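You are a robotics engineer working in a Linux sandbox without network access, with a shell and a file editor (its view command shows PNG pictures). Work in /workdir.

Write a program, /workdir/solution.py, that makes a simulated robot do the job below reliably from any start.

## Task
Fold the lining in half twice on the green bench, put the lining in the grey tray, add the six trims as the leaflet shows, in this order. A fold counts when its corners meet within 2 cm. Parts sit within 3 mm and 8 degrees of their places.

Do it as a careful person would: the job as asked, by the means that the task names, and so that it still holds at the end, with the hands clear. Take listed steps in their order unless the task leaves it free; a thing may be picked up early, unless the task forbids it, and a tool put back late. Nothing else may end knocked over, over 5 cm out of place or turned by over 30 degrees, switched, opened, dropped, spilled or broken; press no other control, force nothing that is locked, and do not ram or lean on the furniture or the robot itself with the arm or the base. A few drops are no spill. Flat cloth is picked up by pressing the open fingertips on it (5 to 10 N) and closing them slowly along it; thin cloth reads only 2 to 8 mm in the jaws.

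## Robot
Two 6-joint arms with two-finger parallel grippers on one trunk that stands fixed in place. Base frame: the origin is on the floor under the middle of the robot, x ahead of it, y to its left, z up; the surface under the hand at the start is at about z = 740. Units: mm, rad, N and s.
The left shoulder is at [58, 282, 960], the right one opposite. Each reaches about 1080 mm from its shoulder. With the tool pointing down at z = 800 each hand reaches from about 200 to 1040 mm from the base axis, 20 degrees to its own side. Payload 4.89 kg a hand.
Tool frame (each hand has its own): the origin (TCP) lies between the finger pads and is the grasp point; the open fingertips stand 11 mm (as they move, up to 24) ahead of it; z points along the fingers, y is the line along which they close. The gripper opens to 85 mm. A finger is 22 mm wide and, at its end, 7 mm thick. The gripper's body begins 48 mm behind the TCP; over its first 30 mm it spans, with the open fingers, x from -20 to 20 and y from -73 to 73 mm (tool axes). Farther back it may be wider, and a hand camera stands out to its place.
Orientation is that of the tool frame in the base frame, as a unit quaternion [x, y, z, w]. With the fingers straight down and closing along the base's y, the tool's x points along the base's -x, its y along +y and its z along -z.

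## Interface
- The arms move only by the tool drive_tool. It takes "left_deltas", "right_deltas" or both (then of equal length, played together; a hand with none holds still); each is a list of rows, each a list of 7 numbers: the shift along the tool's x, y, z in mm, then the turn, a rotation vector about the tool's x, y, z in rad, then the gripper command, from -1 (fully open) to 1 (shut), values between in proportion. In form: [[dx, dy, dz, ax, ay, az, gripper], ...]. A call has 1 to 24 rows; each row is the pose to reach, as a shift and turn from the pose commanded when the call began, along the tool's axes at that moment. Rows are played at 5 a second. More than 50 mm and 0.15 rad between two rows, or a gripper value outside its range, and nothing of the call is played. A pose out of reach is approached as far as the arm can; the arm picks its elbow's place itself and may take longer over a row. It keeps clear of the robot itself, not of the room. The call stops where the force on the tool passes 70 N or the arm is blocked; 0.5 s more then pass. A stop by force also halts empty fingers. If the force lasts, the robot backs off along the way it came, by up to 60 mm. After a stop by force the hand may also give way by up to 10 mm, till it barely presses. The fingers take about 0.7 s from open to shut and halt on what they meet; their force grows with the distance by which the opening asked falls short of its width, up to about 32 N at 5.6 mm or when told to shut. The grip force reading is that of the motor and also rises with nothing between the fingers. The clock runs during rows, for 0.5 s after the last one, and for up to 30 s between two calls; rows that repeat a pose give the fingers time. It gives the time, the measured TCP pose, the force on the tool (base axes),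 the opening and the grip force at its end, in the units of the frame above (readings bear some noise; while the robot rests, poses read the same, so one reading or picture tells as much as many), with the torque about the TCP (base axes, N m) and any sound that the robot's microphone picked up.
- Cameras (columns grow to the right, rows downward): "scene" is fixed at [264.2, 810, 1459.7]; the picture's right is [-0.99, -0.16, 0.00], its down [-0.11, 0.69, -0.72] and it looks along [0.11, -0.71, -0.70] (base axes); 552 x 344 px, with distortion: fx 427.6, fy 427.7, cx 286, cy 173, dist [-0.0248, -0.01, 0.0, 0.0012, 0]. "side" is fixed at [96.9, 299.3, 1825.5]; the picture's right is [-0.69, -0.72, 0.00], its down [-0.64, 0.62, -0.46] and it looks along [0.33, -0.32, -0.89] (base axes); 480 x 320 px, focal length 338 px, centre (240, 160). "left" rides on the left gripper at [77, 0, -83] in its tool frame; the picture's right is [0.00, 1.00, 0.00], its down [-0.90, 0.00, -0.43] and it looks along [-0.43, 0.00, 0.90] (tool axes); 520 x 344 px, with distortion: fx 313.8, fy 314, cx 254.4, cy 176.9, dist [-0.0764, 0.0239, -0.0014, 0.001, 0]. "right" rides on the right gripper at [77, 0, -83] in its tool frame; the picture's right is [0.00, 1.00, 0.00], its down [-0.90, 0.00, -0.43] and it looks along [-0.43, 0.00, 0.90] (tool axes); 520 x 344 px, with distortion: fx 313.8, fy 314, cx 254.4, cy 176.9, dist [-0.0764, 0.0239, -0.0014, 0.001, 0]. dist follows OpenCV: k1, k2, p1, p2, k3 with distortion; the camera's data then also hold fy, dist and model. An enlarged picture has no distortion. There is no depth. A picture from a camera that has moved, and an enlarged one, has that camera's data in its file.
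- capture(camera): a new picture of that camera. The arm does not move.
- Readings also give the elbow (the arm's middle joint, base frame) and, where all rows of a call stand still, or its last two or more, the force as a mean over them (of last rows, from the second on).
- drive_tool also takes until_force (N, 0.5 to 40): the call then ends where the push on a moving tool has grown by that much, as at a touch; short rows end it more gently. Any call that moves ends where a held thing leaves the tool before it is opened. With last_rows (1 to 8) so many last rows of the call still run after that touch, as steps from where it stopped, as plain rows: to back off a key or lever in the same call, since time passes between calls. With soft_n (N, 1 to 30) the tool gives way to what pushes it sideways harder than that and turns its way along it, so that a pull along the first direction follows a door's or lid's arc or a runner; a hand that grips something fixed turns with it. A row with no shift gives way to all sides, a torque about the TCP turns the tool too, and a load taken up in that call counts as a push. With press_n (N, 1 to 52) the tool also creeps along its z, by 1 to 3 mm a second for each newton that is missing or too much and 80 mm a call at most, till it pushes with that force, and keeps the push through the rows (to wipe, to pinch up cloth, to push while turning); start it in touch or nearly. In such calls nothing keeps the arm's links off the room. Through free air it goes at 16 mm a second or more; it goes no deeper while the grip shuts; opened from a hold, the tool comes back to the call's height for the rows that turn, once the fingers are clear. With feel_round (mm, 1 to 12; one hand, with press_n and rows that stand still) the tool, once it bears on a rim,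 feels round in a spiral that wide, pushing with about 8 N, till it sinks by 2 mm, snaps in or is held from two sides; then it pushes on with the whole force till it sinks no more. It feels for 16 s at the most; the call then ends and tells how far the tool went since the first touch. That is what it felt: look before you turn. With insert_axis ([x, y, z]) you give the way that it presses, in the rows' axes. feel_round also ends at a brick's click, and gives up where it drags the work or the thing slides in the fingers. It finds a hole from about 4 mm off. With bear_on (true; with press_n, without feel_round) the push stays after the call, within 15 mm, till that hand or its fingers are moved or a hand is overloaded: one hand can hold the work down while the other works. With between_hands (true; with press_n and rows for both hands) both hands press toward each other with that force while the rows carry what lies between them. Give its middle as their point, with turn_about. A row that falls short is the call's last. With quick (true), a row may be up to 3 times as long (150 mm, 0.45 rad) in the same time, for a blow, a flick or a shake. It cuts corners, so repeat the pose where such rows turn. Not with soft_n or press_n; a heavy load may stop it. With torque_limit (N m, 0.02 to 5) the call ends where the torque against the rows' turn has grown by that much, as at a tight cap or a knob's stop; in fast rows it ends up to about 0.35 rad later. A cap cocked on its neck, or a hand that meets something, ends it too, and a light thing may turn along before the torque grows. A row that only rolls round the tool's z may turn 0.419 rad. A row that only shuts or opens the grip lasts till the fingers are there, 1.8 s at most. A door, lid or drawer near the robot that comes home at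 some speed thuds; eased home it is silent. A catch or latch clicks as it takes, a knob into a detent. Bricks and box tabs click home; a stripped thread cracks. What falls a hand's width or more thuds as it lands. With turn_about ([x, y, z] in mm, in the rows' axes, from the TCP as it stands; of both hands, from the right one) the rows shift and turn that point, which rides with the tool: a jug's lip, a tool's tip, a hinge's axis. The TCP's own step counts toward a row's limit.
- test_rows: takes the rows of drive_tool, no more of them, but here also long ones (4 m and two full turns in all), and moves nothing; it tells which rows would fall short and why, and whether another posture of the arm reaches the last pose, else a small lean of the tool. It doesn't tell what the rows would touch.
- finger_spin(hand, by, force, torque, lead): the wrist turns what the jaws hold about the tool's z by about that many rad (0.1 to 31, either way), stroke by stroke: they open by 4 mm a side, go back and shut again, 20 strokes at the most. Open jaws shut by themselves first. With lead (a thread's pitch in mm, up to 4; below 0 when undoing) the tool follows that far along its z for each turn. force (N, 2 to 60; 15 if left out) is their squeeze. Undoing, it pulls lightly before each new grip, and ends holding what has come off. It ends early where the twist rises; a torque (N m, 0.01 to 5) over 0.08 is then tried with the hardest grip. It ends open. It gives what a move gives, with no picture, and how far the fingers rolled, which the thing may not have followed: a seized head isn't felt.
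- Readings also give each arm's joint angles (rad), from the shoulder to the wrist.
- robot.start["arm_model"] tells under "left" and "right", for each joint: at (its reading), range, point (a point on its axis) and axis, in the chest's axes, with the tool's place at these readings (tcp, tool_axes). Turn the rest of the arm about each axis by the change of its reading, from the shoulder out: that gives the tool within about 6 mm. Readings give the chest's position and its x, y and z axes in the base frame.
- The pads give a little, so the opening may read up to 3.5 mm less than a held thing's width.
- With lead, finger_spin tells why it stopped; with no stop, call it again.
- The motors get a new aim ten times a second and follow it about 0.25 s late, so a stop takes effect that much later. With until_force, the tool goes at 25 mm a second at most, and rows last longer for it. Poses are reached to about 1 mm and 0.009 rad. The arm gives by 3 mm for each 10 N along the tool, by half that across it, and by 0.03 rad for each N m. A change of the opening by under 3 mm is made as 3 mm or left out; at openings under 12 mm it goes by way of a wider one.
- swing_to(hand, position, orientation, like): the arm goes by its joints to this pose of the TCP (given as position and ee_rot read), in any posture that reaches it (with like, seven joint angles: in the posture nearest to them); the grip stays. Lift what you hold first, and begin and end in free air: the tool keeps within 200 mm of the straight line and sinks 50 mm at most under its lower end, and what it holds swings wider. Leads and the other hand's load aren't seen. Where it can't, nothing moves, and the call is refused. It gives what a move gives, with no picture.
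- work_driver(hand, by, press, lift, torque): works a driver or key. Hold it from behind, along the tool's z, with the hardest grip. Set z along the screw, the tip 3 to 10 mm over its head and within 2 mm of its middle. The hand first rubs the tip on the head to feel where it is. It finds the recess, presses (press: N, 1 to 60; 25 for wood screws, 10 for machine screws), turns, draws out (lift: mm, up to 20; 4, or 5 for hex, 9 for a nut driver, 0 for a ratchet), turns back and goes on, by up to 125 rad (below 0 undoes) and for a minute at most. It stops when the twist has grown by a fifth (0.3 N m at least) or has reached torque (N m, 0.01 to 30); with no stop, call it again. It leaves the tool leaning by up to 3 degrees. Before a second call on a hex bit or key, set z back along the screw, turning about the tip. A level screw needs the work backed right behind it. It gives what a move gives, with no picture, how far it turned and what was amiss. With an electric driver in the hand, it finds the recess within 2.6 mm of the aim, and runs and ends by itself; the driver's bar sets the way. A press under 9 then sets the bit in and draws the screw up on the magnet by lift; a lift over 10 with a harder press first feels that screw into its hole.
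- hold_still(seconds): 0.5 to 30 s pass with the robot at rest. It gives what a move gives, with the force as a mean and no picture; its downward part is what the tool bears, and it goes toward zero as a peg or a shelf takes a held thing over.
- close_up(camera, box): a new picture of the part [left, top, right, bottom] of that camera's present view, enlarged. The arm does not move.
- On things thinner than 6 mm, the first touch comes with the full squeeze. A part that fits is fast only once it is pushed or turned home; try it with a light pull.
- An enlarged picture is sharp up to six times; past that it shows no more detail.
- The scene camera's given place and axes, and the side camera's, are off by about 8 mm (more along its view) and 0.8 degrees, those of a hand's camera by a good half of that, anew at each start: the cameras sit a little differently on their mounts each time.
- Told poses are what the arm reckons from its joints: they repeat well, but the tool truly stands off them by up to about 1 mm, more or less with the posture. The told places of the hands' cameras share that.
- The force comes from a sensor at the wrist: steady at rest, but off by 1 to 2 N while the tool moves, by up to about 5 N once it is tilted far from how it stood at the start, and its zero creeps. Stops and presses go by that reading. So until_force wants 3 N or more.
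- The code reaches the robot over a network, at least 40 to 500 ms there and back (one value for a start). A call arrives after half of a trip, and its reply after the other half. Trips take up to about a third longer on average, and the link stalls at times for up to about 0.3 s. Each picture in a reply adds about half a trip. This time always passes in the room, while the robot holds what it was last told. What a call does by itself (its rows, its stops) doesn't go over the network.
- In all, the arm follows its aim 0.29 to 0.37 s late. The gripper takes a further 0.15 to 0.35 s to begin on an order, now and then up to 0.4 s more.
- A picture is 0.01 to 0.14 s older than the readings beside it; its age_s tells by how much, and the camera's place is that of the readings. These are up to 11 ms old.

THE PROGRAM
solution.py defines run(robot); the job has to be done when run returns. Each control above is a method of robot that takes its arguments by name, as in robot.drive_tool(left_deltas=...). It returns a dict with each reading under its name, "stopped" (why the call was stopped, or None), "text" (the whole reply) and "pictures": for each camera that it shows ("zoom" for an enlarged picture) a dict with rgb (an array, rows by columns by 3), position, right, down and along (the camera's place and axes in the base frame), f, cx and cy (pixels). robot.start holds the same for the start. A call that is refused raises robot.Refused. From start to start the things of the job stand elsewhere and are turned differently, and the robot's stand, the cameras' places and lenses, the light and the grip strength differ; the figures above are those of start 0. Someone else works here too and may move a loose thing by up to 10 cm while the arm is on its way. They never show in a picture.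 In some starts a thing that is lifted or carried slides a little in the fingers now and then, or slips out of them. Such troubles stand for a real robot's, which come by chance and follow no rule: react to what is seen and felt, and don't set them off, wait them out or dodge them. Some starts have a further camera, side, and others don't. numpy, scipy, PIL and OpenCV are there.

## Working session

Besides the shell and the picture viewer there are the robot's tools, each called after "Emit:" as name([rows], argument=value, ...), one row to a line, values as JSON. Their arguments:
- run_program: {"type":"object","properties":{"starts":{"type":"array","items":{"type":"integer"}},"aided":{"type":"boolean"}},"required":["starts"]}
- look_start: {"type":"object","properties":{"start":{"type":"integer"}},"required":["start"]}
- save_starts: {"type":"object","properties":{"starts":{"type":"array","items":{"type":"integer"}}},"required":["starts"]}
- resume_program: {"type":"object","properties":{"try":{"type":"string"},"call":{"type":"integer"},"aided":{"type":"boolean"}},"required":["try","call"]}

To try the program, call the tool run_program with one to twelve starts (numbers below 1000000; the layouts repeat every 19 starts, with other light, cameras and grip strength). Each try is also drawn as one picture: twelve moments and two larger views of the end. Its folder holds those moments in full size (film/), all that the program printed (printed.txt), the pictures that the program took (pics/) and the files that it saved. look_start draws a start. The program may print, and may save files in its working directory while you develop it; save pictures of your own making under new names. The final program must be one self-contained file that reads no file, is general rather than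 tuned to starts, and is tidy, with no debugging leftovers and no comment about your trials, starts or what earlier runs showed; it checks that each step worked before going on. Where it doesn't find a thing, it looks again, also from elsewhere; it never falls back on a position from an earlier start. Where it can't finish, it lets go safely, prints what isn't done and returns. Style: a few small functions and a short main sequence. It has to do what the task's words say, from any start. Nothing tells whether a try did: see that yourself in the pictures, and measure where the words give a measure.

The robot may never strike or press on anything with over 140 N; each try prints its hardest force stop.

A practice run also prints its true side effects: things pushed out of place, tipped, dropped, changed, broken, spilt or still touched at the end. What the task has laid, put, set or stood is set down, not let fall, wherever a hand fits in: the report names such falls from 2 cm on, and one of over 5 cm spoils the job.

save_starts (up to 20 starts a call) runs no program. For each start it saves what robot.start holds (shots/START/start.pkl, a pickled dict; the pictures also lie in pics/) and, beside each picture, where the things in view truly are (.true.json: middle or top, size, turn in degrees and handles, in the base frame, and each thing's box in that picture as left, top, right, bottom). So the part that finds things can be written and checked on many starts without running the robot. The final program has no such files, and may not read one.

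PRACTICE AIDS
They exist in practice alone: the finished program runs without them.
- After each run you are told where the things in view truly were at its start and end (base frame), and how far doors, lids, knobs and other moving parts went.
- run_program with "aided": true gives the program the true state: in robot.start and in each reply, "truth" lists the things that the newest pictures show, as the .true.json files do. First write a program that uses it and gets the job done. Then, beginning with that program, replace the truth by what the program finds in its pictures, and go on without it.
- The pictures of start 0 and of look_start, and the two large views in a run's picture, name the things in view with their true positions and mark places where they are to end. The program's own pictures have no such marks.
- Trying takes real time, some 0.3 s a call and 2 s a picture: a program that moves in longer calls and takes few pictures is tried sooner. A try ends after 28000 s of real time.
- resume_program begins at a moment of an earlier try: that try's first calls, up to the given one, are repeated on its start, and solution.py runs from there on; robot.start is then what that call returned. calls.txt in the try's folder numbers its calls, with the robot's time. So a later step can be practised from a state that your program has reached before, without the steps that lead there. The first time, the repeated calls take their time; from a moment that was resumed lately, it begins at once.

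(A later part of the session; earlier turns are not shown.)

View /workdir/tmp/a.png

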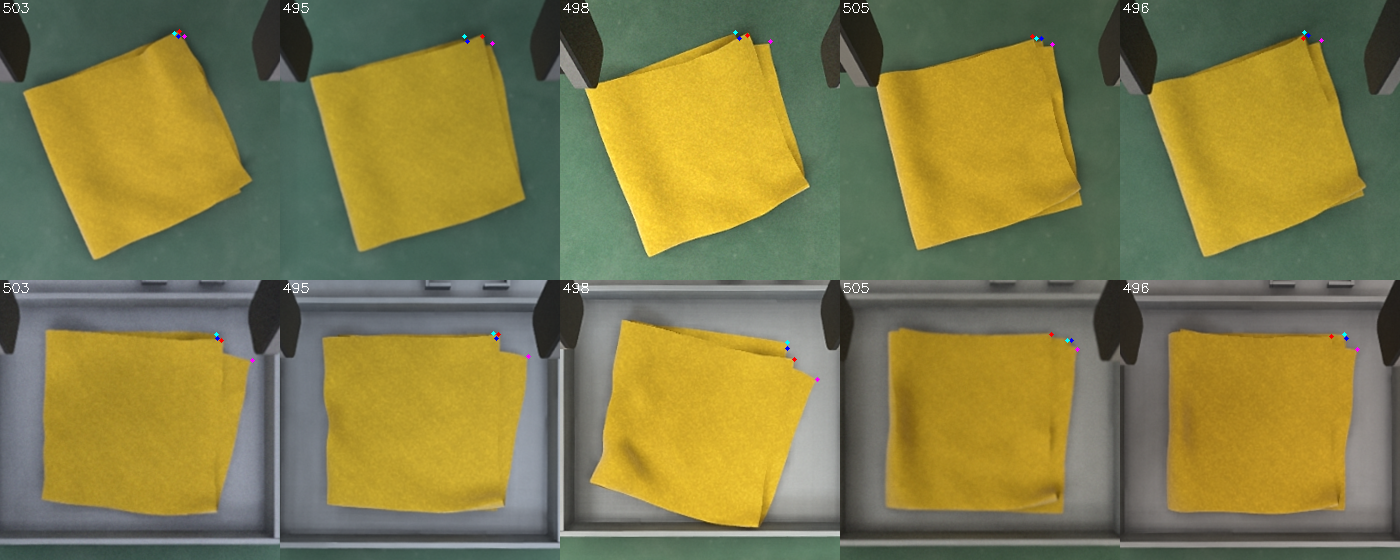

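```bash
cd /workdir && cat dev/p1_core.py
```

```text
"""Spreads the lining, folds it twice, lays it in the tray and adds the six trims.

Lengths are in mm, in the base frame. Everything is found with the two hand cameras.
"""
import re
from contextlib import suppress

import cv2
import numpy as np
from scipy import ndimage
from scipy.optimize import least_squares
from scipy.signal import find_peaks
from scipy.spatial.transform import Rotation

HANDS = ('left', 'right')
SHOULDER = {'left': np.array([60., 420.]), 'right': np.array([60., -420.])}
REACH = 880.            # from a shoulder's axis, with the tool pointing down
BENCH = 740.
TRAVEL = 1080.          # tool height that clears everything on the bench
OPEN = 85.
FINGERS = 24.           # the shut fingertips stand this far ahead of the TCP
X, Y, Z = np.eye(3)
CAMERA_AT = np.array([77., 0., -83.])
CAMERA_AXIS = np.array([-0.4305, 0., 0.9026])
CAMERA_TILT = 25.5


class Failed(Exception):
    """A step could not be done."""


# ---------------------------------------------------------------- geometry

def unit(v):
    return np.asarray(v, float) / np.linalg.norm(v)


def at(xy, z):
    return np.array([xy[0], xy[1], z], float)


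def heading(v):
    return np.degrees(np.arctan2(v[1], v[0]))


def bearing(degrees):
    return np.array([np.cos(np.radians(degrees)), np.sin(np.radians(degrees))])


def leftward(v):
    return np.array([-v[1], v[0]])


def half_turn(degrees, around=0.):
    """The angle, give or take half turns, that lies nearest to `around`."""
    return (degrees - around + 90) % 180 - 90 + around


def tool(yaw=0., lean=0.):
    """Tool axes: fingers down, leaning away from the camera's side by `lean`, turned by `yaw`."""
    return Rotation.from_euler('yz', [180 - lean, yaw], degrees=True).as_matrix()


def turn(axis, degrees):
    return Rotation.from_rotvec(unit(axis) * np.radians(degrees)).as_matrix()


def blend(axes, other, share):
    return axes @ Rotation.from_rotvec(Rotation.from_matrix(axes.T @ other).as_rotvec() * share).as_matrix()


def reach_of_fingers(opening):
    return FINGERS - 13 * (opening / OPEN) ** 3


def by_tips(tips, axes):
    """The pose that puts the shut fingertips at `tips`."""
    return tips - axes[:, 2] * FINGERS, axes


def wrist(hand, place, axes):
    """Where the wrist and the forearm's end stand for a pose of the tool, and the heading of the arm."""
    side = 1 if hand == 'right' else -1
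    centre = place - 242 * axes[:, 2]
    out = centre[:2] - SHOULDER[hand]
    course = heading(out) - side * np.degrees(np.arcsin(min(134 / np.linalg.norm(out), 1)))
    inward = side * at(leftward(bearing(course)), 0)
    return centre, centre + 100 * side * unit(np.cross(inward, axes[:, 2])) - 127 * inward, course


def twist(hand, place, axes):
    """How far the wrist is rolled for that pose; it stops just short of half a turn either way."""
    return (heading(axes[:, 1]) - 90 - wrist(hand, place, axes)[2] + 180) % 360 - 180


def off_body(hand, tips, axes):
    """The pose at `tips`, leaning outward as far as it takes to keep the wrist off the robot."""
    for lean in range(45):
        place, leaning = by_tips(tips, turn(Y, lean) @ axes)
        if np.linalg.norm(wrist(hand, place, leaning)[0][:2] - SHOULDER[hand]) > np.interp(place[2], [850, 1090], [290, 180]):
            break
    return place, leaning


def meeting(places, rays):
    """The point nearest to all the rays, and by how much they miss it."""
    across = np.eye(3) - np.asarray(rays)[:, :, None] * np.asarray(rays)[:, None]
    point = np.linalg.solve(across.sum(0), np.einsum('nij,nj->i', across, places))
    return point, np.linalg.norm(np.einsum('nij,nj->ni', across, point - places), axis=1).max()


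# ---------------------------------------------------------------- cameras

class View:
    """A picture with its camera; `fix` corrects the camera's place on its mount."""

    def __init__(self, picture, fix=np.zeros(6)):
        told = np.array([picture['right'], picture['down'], picture['along']]).T
        self.picture, self.rgb = picture, picture['rgb']
        self.place = picture['position'] + told @ fix[:3]
        self.axes = told @ Rotation.from_rotvec(fix[3:]).as_matrix()
        self.lens = np.array([[picture['f'], 0, picture['cx']],
                              [0, picture.get('fy', picture['f']), picture['cy']], [0, 0, 1]])
        self.dist = np.array(picture.get('dist', np.zeros(5)), float)
        self.shades = {}

    def shade(self, blur):
        if blur not in self.shades:
            self.shades[blur] = np.log(cv2.GaussianBlur(self.rgb.astype(np.float32), (0, 0), blur) + 10)
        return self.shades[blur]

    def shows(self, pixels):
        """Whether those pixels lie in the picture and beside the open fingers."""
        aside, down = np.moveaxis((pixels - self.lens[:2, 2]) / np.diag(self.lens)[:2], -1, 0)
        return np.all((pixels > 0) & (pixels < self.rgb.shape[1::-1]), -1) & ((down < 0.17) | (np.abs(aside) < 0.33))

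    def rays(self, pixels):
        flat = cv2.undistortPoints(np.reshape(pixels, (-1, 1, 2)).astype(float), self.lens, self.dist)[:, 0]
        rays = np.c_[flat, np.ones(len(flat))] @ self.axes.T
        return rays / np.linalg.norm(rays, axis=1, keepdims=True)

    def points(self, pixels, z):
        rays = self.rays(pixels)
        return self.place + rays * (z - self.place[2]) / rays[:, 2:]

    def pixels(self, points):
        seen = (np.asarray(points, float) - self.place) @ self.axes
        depth = np.maximum(seen[..., 2], 1.)
        x, y = seen[..., 0] / depth, seen[..., 1] / depth
        k1, k2, p1, p2, k3 = self.dist
        r2 = np.minimum(x * x + y * y, 2.)
        gain = 1 + r2 * (k1 + r2 * (k2 + r2 * k3))
        bent = np.stack([x * gain + 2 * p1 * x * y + p2 * (r2 + 2 * x * x),
                         y * gain + 2 * p2 * x * y + p1 * (r2 + 2 * y * y)], -1)
        return bent * np.diag(self.lens)[:2] + self.lens[:2, 2]

    def plan(self, origin, size, z, cell=1.):
        """The picture laid on the level z: rows run along x and columns along y from `origin`."""
        x, y = np.meshgrid(*(o + np.arange(0, s, cell) for o, s in zip(origin, size)), indexing='ij')
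        uv = self.pixels(np.stack([x, y, np.full_like(x, z)], -1)).astype(np.float32)
        return cv2.remap(self.rgb, uv[..., 0], uv[..., 1], cv2.INTER_CUBIC)


def feature_tracks(pictures):
    """Rows of (track, picture, column, row) for the features that three pictures or more share."""
    beside_fingers = np.full(pictures[0]['rgb'].shape[:2], 255, np.uint8)
    beside_fingers[215:, :165] = beside_fingers[215:, 345:] = 0
    sift = cv2.SIFT_create(contrastThreshold=0.02, enable_precise_upscale=True)
    found = [sift.detectAndCompute(cv2.cvtColor(p['rgb'], cv2.COLOR_RGB2GRAY), beside_fingers) for p in pictures]
    tracks = {}
    for i, (spots, marks) in enumerate(found):
        for j, (other_spots, other_marks) in enumerate(found):
            if i != j and min(len(spots), len(other_spots)) > 2:
                for best, second in cv2.BFMatcher().knnMatch(marks, other_marks, 2):
                    if best.distance < 0.75 * second.distance:
                        track = tracks.setdefault((i, best.queryIdx), [(i, *spots[best.queryIdx].pt)])
                        track.append((j, *other_spots[best.trainIdx].pt))
    return np.array([(n, *sight) for n, track in enumerate(tracks.values()) if len(track) > 2 for sight in track])


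def mount_error(pictures):
    """The shift and turn of a hand camera that make the rays to shared features meet."""
    scale = np.array([5, 5, 5, .01, .01, .01])

    def misses(x, sights):
        track = sights[:, 0].astype(int)
        rays, places = np.zeros((2, len(sights), 3))
        for j in np.unique(sights[:, 1]).astype(int):
            view, mine = View(pictures[j], x * scale), sights[:, 1] == j
            rays[mine], places[mine] = view.rays(sights[mine, 2:]), view.place
        across = np.eye(3) - rays[:, :, None] * rays[:, None]
        a, b = np.zeros((track.max() + 1, 3, 3)) + 1e-9 * np.eye(3), np.zeros((track.max() + 1, 3, 1))
        np.add.at(a, track, across)
        np.add.at(b, track, across @ places[:, :, None])
        towards = np.linalg.solve(a, b)[track, :, 0] - places
        return pictures[0]['f'] * np.cross(rays, towards / np.linalg.norm(towards, axis=1, keepdims=True))

    sights, x = feature_tracks(pictures), np.zeros(6)
    for gate in (12, 3, 1.2):
        if len(sights) < 100:
            return None
        kept = sights[~np.isin(sights[:, 0], sights[np.linalg.norm(misses(x, sights), axis=1) > gate, 0])]
        if len(kept) < 100:
            return None
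        x = least_squares(lambda v: np.r_[misses(v, kept).ravel(), v], x, loss='soft_l1', f_scale=gate / 4).x
    return x * scale


# ---------------------------------------------------------------- motion

class Rig:
    """The robot, moved by poses in the base frame."""

    def __init__(self, robot):
        self.robot, self.state = robot, robot.start
        self.opening = {hand: OPEN for hand in HANDS}
        self.fix = {hand: np.zeros(6) for hand in HANDS}

    def place(self, hand):
        return np.array(self.state[hand + '_position'], float)

    def axes(self, hand):
        return Rotation.from_quat(self.state[hand + '_ee_rot']).as_matrix()

    def tips(self, hand):
        return self.place(hand) + self.axes(hand)[:, 2] * FINGERS

    def gap(self, hand):
        return self.state[hand + '_finger_gap']

    def force(self, hand):
        return np.array(self.state[hand + '_wrist_force'], float)

    def drive(self, rows, **options):
        """Plays rows of (shift, turn, opening) for each hand; tells the row that ended the call early, if any."""
        deltas = {hand + '_deltas': [[*map(float, row[:6]), float(np.clip(1 - 2 * row[6] / OPEN, -1, 1))] for row in r]
                  for hand, r in rows.items()}
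        self.state = self.robot.drive_tool(**deltas, **options)
        stop = self.state['stopped'] or ''
        short = np.array(re.findall(r'row (\d+):.*?short by ([\d.]+) mm and ([\d.]+) rad', self.state['text']), float)
        ends = [int(row) for row in re.findall(r'in row (\d+)', stop)] + [int(row) for row, _, _ in short]
        last = min(ends) - 1 if ends else None
        self.opening.update({hand: r[-1 if last is None else min(last, len(r) - 1)][6] for hand, r in rows.items()})
        if any(mm > 8 or rad > 0.08 for _, mm, rad in short):
            raise Failed('an arm could not get where it had to')
        if stop and not (self.touched() or 'left the tool' in stop or 'feel_round' in options):
            raise Failed('a hand met something')
        return last

    def touched(self):
        return 'as much as was asked' in (self.state['stopped'] or '')

    def press(self, rows, force):
        """Plays rows without turns while the tools press, going on where the cloth shifts in the fingers."""
        rows = {hand: np.array(r, float) for hand, r in rows.items()}
        while len(next(iter(rows.values()))):
            last = self.drive(rows, press_n=force)
            if last is None:
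                break
            rows = {hand: r[last + 1:] - np.r_[r[min(last, len(r) - 1), :6], 0] for hand, r in rows.items()}

    def plot(self, paths, step):
        """Poses at most `step` apart through each hand's goals, starting where it stands."""
        poses = {hand: [(self.place(hand), self.axes(hand))] for hand in paths}
        for goals in zip(*paths.values()):
            legs = {hand: (*poses[hand][-1], place, poses[hand][-1][1] if axes is None else axes)
                    for hand, (place, axes) in zip(paths, goals)}
            count = 1 + int(max(max(np.linalg.norm(end - start) / step, Rotation.from_matrix(old.T @ new).magnitude() / 0.14)
                                for start, old, end, new in legs.values()))
            for hand, (start, old, end, new) in legs.items():
                poses[hand] += [(start + (end - start) * k, blend(old, new, k)) for k in np.arange(1, count + 1) / count]
        return poses

    def move(self, paths, step=48., **options):
        """Moves each hand through its list of (place, axes), in time with the other; tells if a touch ended it."""
        poses = self.plot(paths, step)
        count = len(next(iter(poses.values()))) - 1
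        for first in range(0, count, 24):
            rows = {}
            for hand, track in poses.items():
                origin, frame = track[first]
                rows[hand] = [[*frame.T @ (place - origin), *Rotation.from_matrix(frame.T @ axes).as_rotvec(),
                               self.opening[hand]] for place, axes in track[first + 1:first + 25]]
            last = self.drive(rows, **options)
            if self.touched():
                return True
            if last is not None:
                rest = min(first + last + 2, count + (not self.state['stopped']))
                return self.move({hand: track[rest:] for hand, track in poses.items()}, step, **options)
        return False

    def route(self, hand, place, axes):
        """The poses of a way to that pose on which the wrist does not roll against its stop."""
        old, new = twist(hand, self.place(hand), self.axes(hand)), twist(hand, place, axes)
        middle = (self.place(hand) + place) / 2
        return [(middle, tool(wrist(hand, middle, tool())[2] + (old + new) / 2))] * int(abs(new - old) > 140) + [(place, axes)]

    def reaches(self, hand, path):
        origin, frame = self.place(hand), self.axes(hand)
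        rows = [[*frame.T @ (place - origin), *Rotation.from_matrix(frame.T @ axes).as_rotvec(), 0.] for place, axes in path]
        return 'hand would fall short' not in self.robot.test_rows(**{hand + '_deltas': np.array(rows).tolist()})['text']

    def go(self, hand, place, axes=None, **options):
        return self.move({hand: [(place, axes)]}, **options)

    def shift(self, hands, by, **options):
        return self.move({hand: [(self.place(hand) + by, None)] for hand in hands}, **options)

    def rise(self, hands, z):
        """Up to that height; an outstretched arm is drawn in on the way."""
        paths = {}
        for hand in hands:
            out = wrist(hand, self.place(hand), self.axes(hand))[0][:2] - SHOULDER[hand]
            if self.place(hand)[2] < z - 3:
                paths[hand] = [(at(self.place(hand)[:2] - unit(out) * max(np.linalg.norm(out) - 830, 0), z), None)]
        if paths:
            self.move(paths)

    def grip(self, hands, *openings):
        while openings:
            last = self.drive({hand: [[0] * 6 + [opening] for opening in openings] for hand in hands})
            openings = () if last is None else openings[last + 1:]

    def wait(self, seconds=0.5):
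        self.state = self.robot.hold_still(seconds=seconds)

    def look(self, hand, box=None):
        if box is None:
            return View(self.robot.capture(camera=hand)['pictures'][hand], self.fix[hand])
        return View(self.robot.close_up(camera=hand, box=box)['pictures']['zoom'], self.fix[hand])

    def look_at(self, hand, target, distance, yaw=0., slant=0., roll=0., box=None):
        """A picture of `target` from that far, slanting outward by `slant` or as far as the reach needs, and sideways by `roll`."""
        for slant in np.arange(slant, slant + 41, 4):
            axes = turn(at(bearing(yaw), 0), roll) @ tool(yaw, slant - CAMERA_TILT)
            place = target - axes @ (CAMERA_AXIS * distance + CAMERA_AT)
            if np.linalg.norm(wrist(hand, place, axes)[1] - at(SHOULDER[hand], 960)) < 795:
                break
        self.opening[hand] = OPEN
        self.move({hand: self.route(hand, place, axes)})
        self.wait()
        return self.look(hand, box)
```

```bash
cd /workdir && cat dev/p5_fold.py && cat dev/e54.py && cat dev/dbg.py
```

```text
# ---------------------------------------------------------------- folding the lining

V = dict(pace=13, veer=28, depth=25., tip=-4, away=(-75, 0, 50), glide=[(215, 148, 0), (135, 118, 3), (40, 32, 10), (0, 8, 10)], speed=20, tuck=999, lift=(53, -58, 132), swing=32, tilt=60, azimuth=-100, ll=6, over=-1, slack=9, a1=30, h3=12, regrip=44, sweep=((20, 14, 0), (50, 14, 0)))


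def first_fold(rig, bench, ends):
    """Lifts the lining by the ends of its middle line and drapes it towards the robot; tells where the crease ends."""
    across = ends['left'] - ends['right']
    half = np.linalg.norm(across) / 2
    pinch(rig, {hand: (end - SIGN[hand] * unit(across) * INSET, tool(heading(across) - 90 - 90 * SIGN[hand]))
                for hand, end in ends.items()}, 42.)
    crease = np.array([max(370, bench.site[0] - 115), bench.site[1]])

    def poses(hand, *way):
        return [off_body(hand, at(crease + [x, SIGN[hand] * (half - INSET) + V['veer'] * x / 215], BENCH + height),
                         turn(Y, -trail * (hand == 'right')) @ tool(-90 * SIGN[hand])) for x, height, trail in way]

    rig.move({hand: [(rig.place(hand) + 155 * Z, None), *poses(hand, V['glide'][0])] for hand in HANDS}, step=15)
    rig.wait(1.5)
    holding(rig, HANDS)
    note('hang')
    rig.move({hand: poses(hand, *V['glide'][1:]) for hand in HANDS}, step=V['speed'])
    end = rig.tips('left')[:2]
    rig.grip(HANDS, 8, 14, 24, 24, 24)
    rig.move({hand: [(rig.place(hand) - rig.axes(hand)[:, 2] * 45, None)] for hand in HANDS}, step=8)
    return end


def is_strip(lining):
    return np.abs(lining.size - [SIDE / 2 + 3, SIDE + 4]).max() < 9 and lining.fill > 0.94


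def raise_end(rig, end):
    """The right hand takes the standing crease at its left end and lifts it; tells where the two corners stand out."""
    rig.opening['right'] = V['regrip']
    rig.move({'right': [by_tips(at(end, BENCH + height), tool(90)) for height in (150, 30)]})
    rig.go('right', *by_tips(at(end, BENCH + 5), tool(90)), step=8)
    rig.grip(['right'], *np.linspace(V['regrip'], 0, 8)[1:], 0, 0, 0)
    holding(rig, ['right'])
    lift = [by_tips(at(end, BENCH) + np.multiply(V['lift'], [k * k, k * k, k]),
                    turn(Y, -20 * k) @ turn(X, V['swing'] * k) @ tool(90)) for k in (1 / 3, 2 / 3, 1)]
    for attempt in range(3):
        rig.move({'right': lift[1::-1] + lift[1:] if attempt else lift}, step=10)
        holding(rig, ['right'])
        corner, parted = sight_corners(rig)
        if parted < 18:
            break
    return corner


def sight_corners(rig):
    """Where the raised corners are, seen from two sides, and how far they have parted."""
    top = rig.tips('right') - INSET * rig.axes('right')[:, 0]
    guess = top + 135 * rig.axes('right')[:, 2]
    rig.opening['left'] = 60
    rig.go('left', guess + [0, 150, 190], tool(45, -25))
    places, rays, parted = [], [], 0
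    for aside in (-15, 115):
        rig.go('left', guess + [aside, 75, 125], tool(90, -42))
        rig.wait()
        view = rig.look('left')
        tips = hanging_tips(view, guess)
        places, rays = places + [view.place], rays + [unit(tips.mean(0))]
        parted = max(parted, np.linalg.norm(np.ptp(tips, axis=0)) * np.linalg.norm(guess - view.place))
    corner, miss = meeting(places, rays)
    note('corner', corner, round(miss), round(parted), top)
    if miss > 12 or abs(np.linalg.norm(corner - top) - 140) > 25:
        raise Failed('the corners of the lining were not found')
    return corner, parted


def take_corners(rig, corner):
    """The left hand takes both layers beside the raised corners; tells how far from the corners it holds them."""
    top = rig.tips('right') - INSET * rig.axes('right')[:, 0]
    pointing = at(bearing(V['azimuth']) * np.sin(np.radians(V['tilt'])), -np.cos(np.radians(V['tilt'])))

    def grasp(back):
        down = unit(corner - top)
        up = -unit(down - pointing * (down @ pointing))
        return by_tips(corner - 30 * down + pointing * (20 - back), np.c_[up, np.cross(pointing, up), pointing])

    rig.go('left', *grasp(45), step=30)
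    rig.go('left', *grasp(0), step=8)
    rig.grip(['left'], *np.linspace(60, 0, 10)[1:], 0, 0, 0)
    holding(rig, HANDS)
    note('held', rig)
    return np.abs((corner - rig.tips('left')) @ rig.axes('left'))[[0, 2]]


def sight_tail(rig, guess):
    """The outer corner of the strip's end that lies on the bench, and the direction of that end."""
    rig.wait()
    seen = Lining(rig.look('left'), BENCH + 3)
    corner = min(seen.corners(), key=lambda c: np.linalg.norm(c.place - guess)) if seen.area else None
    if corner is None or np.linalg.norm(corner.place - guess) > 45:
        raise Failed('the other end of the lining was not seen')
    edges = [unit(corner.place - seen.outline[(corner.index + k) % len(seen.outline)]) for k in (-70, 70)]
    return corner.place, max(edges, key=lambda edge: edge[0])


def second_fold(rig, bench, strip, inset):
    """Draws the strip towards the tray by its held end, and lays this end on the other."""
    width = np.linalg.norm(rig.tips('left') - rig.tips('right')) - 3

    def tips(xy, height, over, trail, ahead=X[:2], slack=0):
        """Both hands' fingertips and axes; `over` is how far the end has been turned over, in degrees."""
        square = turn(Z, heading(ahead))
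        return {'left': (at(xy, BENCH + height), square @ turn(Y, V['ll']) @ turn(X, trail) @ tool()),
                'right': (at(xy - ahead * (width - slack), BENCH + height + 2),
                          square @ turn(Y, np.interp(over, [135, 170], [-22, -15])) @ tool(90 - over))}

    def carry(*stages):
        rig.move({hand: [by_tips(*stage[hand]) for stage in stages] for hand in HANDS}, step=12)
        holding(rig, HANDS)

    x = strip.edge(strip.middle, strip.ahead)[0] - inset[0]
    tail = np.array([x + inset[0], np.clip(-200, *bench.site[1] + [-40, 25])])
    start = {hand: (rig.tips(hand), rig.axes(hand)) for hand in HANDS}
    level = tips(np.array([x, start['right'][0][1] + 20]), 115, 55, -30)
    stages = []
    for k in np.linspace(0.2, 1, 5):
        mixed = {hand: start[hand][0] * (1 - k) + level[hand][0] * k for hand in HANDS}
        mixed['left'] = mixed['right'] + unit(mixed['left'] - mixed['right']) * width
        stages.append({hand: (mixed[hand], blend(start[hand][1], level[hand][1], k)) for hand in HANDS})
    carry(*stages, tips(np.array([x, tail[1] + 170]), 150, 70, -15), tips(np.array([x, tail[1] + 150]), 185, 85, -2))
    corner, ahead = sight_tail(rig, tail)
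    trail = next(t for t in range(V['a1'], -1, -3) if t < 3 or np.linalg.norm(
        wrist('left', *by_tips(*tips(corner - [inset[0], -inset[1]], 12, 180, t, ahead)['left']))[0][:2] - SHOULDER['left']) < REACH)
    for leg, stages in enumerate(([(130, 140, 100, 0.2, 0), (65, 100, 135, 0.5, 0.5), (35, 62, 155, 0.8, 1)],
                                  [(12, 38, 172, 1, 1), (0, 12, 180, 1, 1)])):
        if leg:
            corner, ahead = sight_tail(rig, corner)
        back = leftward(ahead)
        goal = corner - ahead * (inset[0] + 5) + back * (inset[1] + V['over'])
        note('tail', corner, heading(ahead), width, inset, trail)
        carry(*[tips(goal + back * short, height, over, trail * share, ahead, 9 * slack) for short, height, over, share, slack in stages])
    note('down', rig)
    rig.grip(['right'], 8, 14, 20, 20, 20)
    out = -unit(rig.axes('right')[:, 2] + 0.2 * at(ahead, 0))
    rig.shift(['right'], 45 * out, step=6)
    rig.shift(['right'], 60 * Z)
    rig.go('right', *off_body('right', rig.tips('right') + V['away'], rig.axes('right')))
    rig.shift(['right'], 120 * Z)
    note('step', 'right off')
    rig.grip(['left'], 8, 14, 20, 20, 20)
    note('step', 'left open')
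    rig.move({'left': [by_tips(*tips(goal - back * way, height, 180, trail * share, ahead)['left']) for way, height, share in V['sweep']]}, step=5)
    note('step', 'swept')
    rig.shift(['left'], 40 * Z, step=10)
    rig.move({'left': [(rig.place('left') + [20, 30, 80], None), (rig.place('left') + [40, 300, 200], tool())]})
    return corner + (back - ahead) * SIDE / 4


def is_packet(lining):
    return np.abs(lining.size - SIDE / 2 - 5).max() < 16 and lining.fill > 0.88


def put_in_tray(rig, packet, home, back):
    """Gathers the packet's spine between the fingers and draws it over the tray's wall, to lie at `home`."""
    spine = packet.edge(packet.middle, packet.across)
    depth, opening = V['depth'], V['depth'] + 10.
    axes = tool(heading(packet.ahead))
    pinch(rig, {'left': (spine + packet.across * (opening / 2 - depth), turn(at(packet.ahead, 0), V['tip']) @ axes)}, opening, -1)
    held = rig.tips('left')[:2]
    end, square = home + back * (packet.size[1] / 2 - depth + 8), tool(heading(back) - 90)
    rig.move({'left': [by_tips(at(held + packet.across * far, BENCH + height), axes) for far, height in ((5, 25), (25, 50))] +
              [by_tips(at(end - back * short, BENCH + height), square) for short, height in ((150, 50), (40, 42), (0, 16))]}, step=12)
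    holding(rig, ['left'])
    rig.grip(['left'], 8, 14, 20, 26, 26, 26)
    rig.shift(['left'], 80 * Z, step=15)
trace('find_lining', 'first_fold', 'raise_end', 'take_corners', 'second_fold', 'put_in_tray', 'survey', 'put_down', 'opening_pull', 'towing_pull', state=('pinch', 'slide'))
def run(robot):
    V.update(variant([dict(sweep=s) for s in (((20, 14, 0), (50, 14, 0)), ((22, 9, 0),), ((25, 20, 1), (45, 25, 0.5)))], 'e54'))
    rig = Rig(robot); bench = survey(rig); keep(rig, bench); log('site', bench.site, 'spot', bench.spot, 'wall', bench.wall)
    try:
        tray = find_tray(rig); park(rig, 'left')
        ends = spread_out(rig, bench); tlog('RESULT flat')
        end = first_fold(rig, bench, ends)
        strip = find_lining(rig, end + [60, -140]); tlog('RESULT strip ' + str(is_strip(strip)) + str(strip.size))
        if not is_strip(strip): return
        middle = second_fold(rig, bench, strip, take_corners(rig, raise_end(rig, end)))
        packet = find_lining(rig, middle); rel('RESULT packet ' + _short(packet).split('[\'')[0]); tlog('RESULT packet')
        rig.look_at('right', at(packet.middle, BENCH), 280); park(rig, 'right')
        home = tray.point([-60, 0, 0])[:2]
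        put_in_tray(rig, packet, home, tray.axes[:2, 1])
        packet = Lining(rig.look_at('left', at(home, BENCH), 300), 750); rel('RESULT tray ' + _short(packet).split('[\'')[0]); tlog('RESULT tray')
    except Failed as e:
        log('RESULT FAILED', e, st(rig)); rig.look('left'); rig.look('right')
    except Exception as e:
        import traceback; log('RESULT CRASH', traceback.format_exc()[-300:]); return
_fl = find_lining
def find_lining(rig, *a):
    if rig.state['clock'] > 520: raise RuntimeError('time')
    return _fl(rig, *a)


import pickle, time, functools, os
np.set_printoptions(precision=1, suppress=True, linewidth=200)
_log = open('log.txt', 'a'); _t0 = time.time(); _n = [0]; _calls = [0]; _rig = [None]
def log(*a): print(*a, file=_log, flush=True)
def truth(name, state=None):
    return [t for t in (state or _last[0]).get('truth') or [] if t['name'] == name]
_last = [{}]
def st(rig, hands=HANDS):
    return ' '.join(f"{h[0]}{rig.place(h)} F{rig.force(h)} g{rig.gap(h)}/{rig.state[h + '_grip_force']}" for h in hands)
class _Robot:
    def __init__(s, r): s._r = r; s.start = _last[0] = r.start; s.Refused = r.Refused
    def __getattr__(s, k):
        def f(**kw):
            _calls[0] += 1
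            r = getattr(s._r, k)(**kw)
            if r.get('truth'): _last[0] = r
            if k in ('capture', 'close_up'):
                _n[0] += 1
                cam = kw['camera']
                pickle.dump({'r': r, 'fix': _rig[0].fix.get(cam) if _rig[0] else None, 'hand': cam}, open(f's{_n[0]:03d}_{cam[0]}.pkl', 'wb'))
                cv2.imwrite(f's{_n[0]:03d}_{cam[0]}.png', next(iter(r['pictures'].values()))['rgb'][:, :, ::-1])
            elif k != 'test_rows':
                extra = [l for l in r['text'].split('\n') if not any(w in l for w in ('_position', '_ee_rot', '_force', '_torque', '_gap', 'joint', 'elbow', 'chest', 'clock', 'mean force', 'stops so far', 'hardest press'))]
                extra = [l[:260] for l in extra + [l for l in r['text'].split('\n') if 'short' in l or 'reach' in l or 'other arm' in l] if 'stopped in' not in l]
                if r.get('stopped') or extra: log(f"    !call {_calls[0]} {k} {[(a, b) for a, b in kw.items() if 'deltas' not in a]} stopped={str(r.get('stopped'))[:75]} {extra}")
            return r
        return f
_init = Rig.__init__
def _rinit(s, robot):
    _init(s, _Robot(robot)); _rig[0] = s
Rig.__init__ = _rinit
def _short(a):
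    if isinstance(a, (Rig, Bench)): return ''
    if isinstance(a, Corner): return f'C{a.place} d{a.doubt:.1f}'
    if isinstance(a, Lining):
        t = truth('lining')
        return f"L area {a.area / 9.6e4:.2f} c{a.centre} size{a.size} fill {a.fill:.3f} rot {heading(a.ahead):.0f} {[_short(c) for c in a.corners()[:4]]}" + (f" TRUE {[[int(x) for x in c] for c in t[0]['own_corners']]} open {t[0]['lies_open']}" if t else '')
    if isinstance(a, dict): return str({k: _short(v) for k, v in a.items()})
    if isinstance(a, (tuple, list)): return '(' + ' '.join(_short(v) for v in a) + ')'
    if isinstance(a, np.ndarray) and a.size > 6: return ''
    if isinstance(a, float): return f'{a:.1f}'
    if hasattr(a, '__dict__'): return type(a).__name__ + str({k: _short(v) for k, v in a.__dict__.items() if isinstance(v, (float, int, str, np.ndarray)) and np.size(v) < 7})
    return str(a)
def trace(*names, state=()):
    for name in names + tuple(state):
        def wrap(f, name=name):
            def g(*a, **k):
                c = _calls[0]
                try: r = f(*a, **k)
                except Failed as e: log(f'{name} FAILED {e}'); raise
                rig = _rig[0]
                log(f"[{c}-{_calls[0]} s{_n[0]} t{rig.state['clock']:.0f} r{time.time() - _t0:.0f}] {name} {' '.join(_short(x) for x in a)} {_short(k) if k else ''} -> {_short(r) if r is not None else ''}", st(rig) if name in state else '')
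                return r
            return g
        if name in globals(): globals()[name] = wrap(globals()[name])
def keep(rig, bench, **more):
    pickle.dump(dict(fix=rig.fix, bench=bench.__dict__, **more), open('keep.pkl', 'wb'))
def restore(rig, run):
    import glob
    k = pickle.load(open(glob.glob(f'/workdir/runs/{run}/keep.pkl')[0], 'rb'))
    rig.fix = k['fix']; b = Bench.__new__(Bench); b.__dict__.update(k['bench'])
    for h in HANDS: rig.opening[h] = 0. if rig.state[h + '_grip_force'] > 8 else rig.gap(h)
    return b
def variant(table, name):
    import fcntl
    with open(f'/workdir/tmp/count_{name}', 'a+') as f:
        fcntl.flock(f, fcntl.LOCK_EX); f.seek(0); n = len(f.read()); f.write('x')
    v = table[n % len(table)]; log('VARIANT', n, v); return v
def tcorners():
    return np.array(truth('lining')[0]['own_corners'])
def tlog(tag):
    t = truth('lining')[0]; c = tcorners()
    log(tag, [[int(x) for x in p] for p in c], 'sides', [int(np.linalg.norm(c[i] - c[i - 1])) for i in range(4)], 'open', t['lies_open'], 'top', t['top_z'], {k: v for k, v in t.items() if k not in ('name', 'centre', 'corners', 'top_z', 'own_corners', 'lies_open', 'box')})

def spread():
    c = tcorners(); return int(max(np.linalg.norm(a - b) for a in c for b in c))
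def rel(tag):
    c = tcorners(); log('REL', tag, [[int(x) for x in p] for p in c - c.mean(0)], 'at', c.mean(0).astype(int), 'spread', spread(), 'top', truth('lining')[0]['top_z'])
TN = {'webbing roll': 'small webbing roll', 'thread cone': 'small thread cone', 'zip tape roll': 'zip tape roll', 'bobbin': 'wound bobbin', 'buckle': 'strap buckle', 'tray': 'grey tray'}
def _sight(s):
    t = [t for t in truth(TN[s.shape.name]) if 'centre' in t]
    t = min(t, key=lambda t: np.linalg.norm(t['centre'] - s.middle)) if t else None
    return f"<{s.shape.name[:3]} {s.score:.2f} {s.middle} t{s.tilt:.0f}" + (f" err{s.middle - t['centre']} t{t['tilt']}" + (f" y{heading(s.axes[:, 0]):.1f}/{t['yaw'] + 90}>" if s.shape is TRAY else '>') if t else ' unseen>')
def note(tag, *a):
    rig = _rig[0]
    if tag in ('guess', 'grasp', 'again', 'gripped', 'inhand', 'aside', 'seat', 'tray', 'down2', 'felt', 'seated', 'failed'):
        return log(f"  [{_calls[0]} s{_n[0]} t{rig.state['clock']:.0f}] {tag}", *[_sight(x) if isinstance(x, Sighting) else round(x, 2) if isinstance(x, float) else ' | '.join(l for l in x.split('\n') if not re.match(r'(left|right|chest|clock)', l))[:400] if isinstance(x, str) else x for x in a])
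    if tag in ('free', 'pressed'): log('  NOTE', tag, st(rig))
    elif tag == 'leg': log('  NOTE', tag, st(rig, ['right']))
    elif tag == 'step':
        rig.look('left'); rel(f'{a[0]} ' + st(rig, ['left']))
    elif tag == 'spine':
        rig.look('left'); rel('spine ' + st(rig, ['left']))
    elif tag == 'edge': rel(f'edge {a[0]} ' + st(rig, ['right']))
    elif tag == 'hang':
        rig.look('left'); log('  NOTE hang', [[int(x) for x in c - rig.tips('left') * [1, 0, 1]] for c in tcorners()])
    elif tag in ('held', 'down'):
        rig.look('left'); c = tcorners(); k = np.argsort(np.linalg.norm(c - rig.tips('left'), axis=1))
        log('  NOTE', tag, [(c[i] - rig.tips('left')) @ rig.axes('left') for i in k[:2]], st(rig))
    else: log('  NOTE', tag, *a, 'TRUE', [[int(x) for x in p] for p in tcorners()] if truth('lining') else '')
def layout(robot):
    import json, glob
    mine = {t['name']: np.array(t['centre']) for t in robot.start['truth'] if 'centre' in t}
    def far(n):
        things = json.load(open(glob.glob(f'/workdir/shots/{n}/**/*scene*.true.json', recursive=True)[0]))['things']
        return sum(np.linalg.norm(mine[t['name']] - t['centre']) for t in things if t['name'] in ('lining', 'zip tape roll') and t['name'] in mine)
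    return min(range(19), key=far)
def survey_left(rig):
    park(rig, *HANDS)
    pictures = [rig.look_at('left', np.array(target, float), *how).picture for target, *how in SURVEY]
    rig.fix['left'] = mount_error(pictures); pickle.dump(dict(fix=rig.fix), open('keep.pkl', 'wb'))
    return [View(p, rig.fix['left']) for p in pictures]
```

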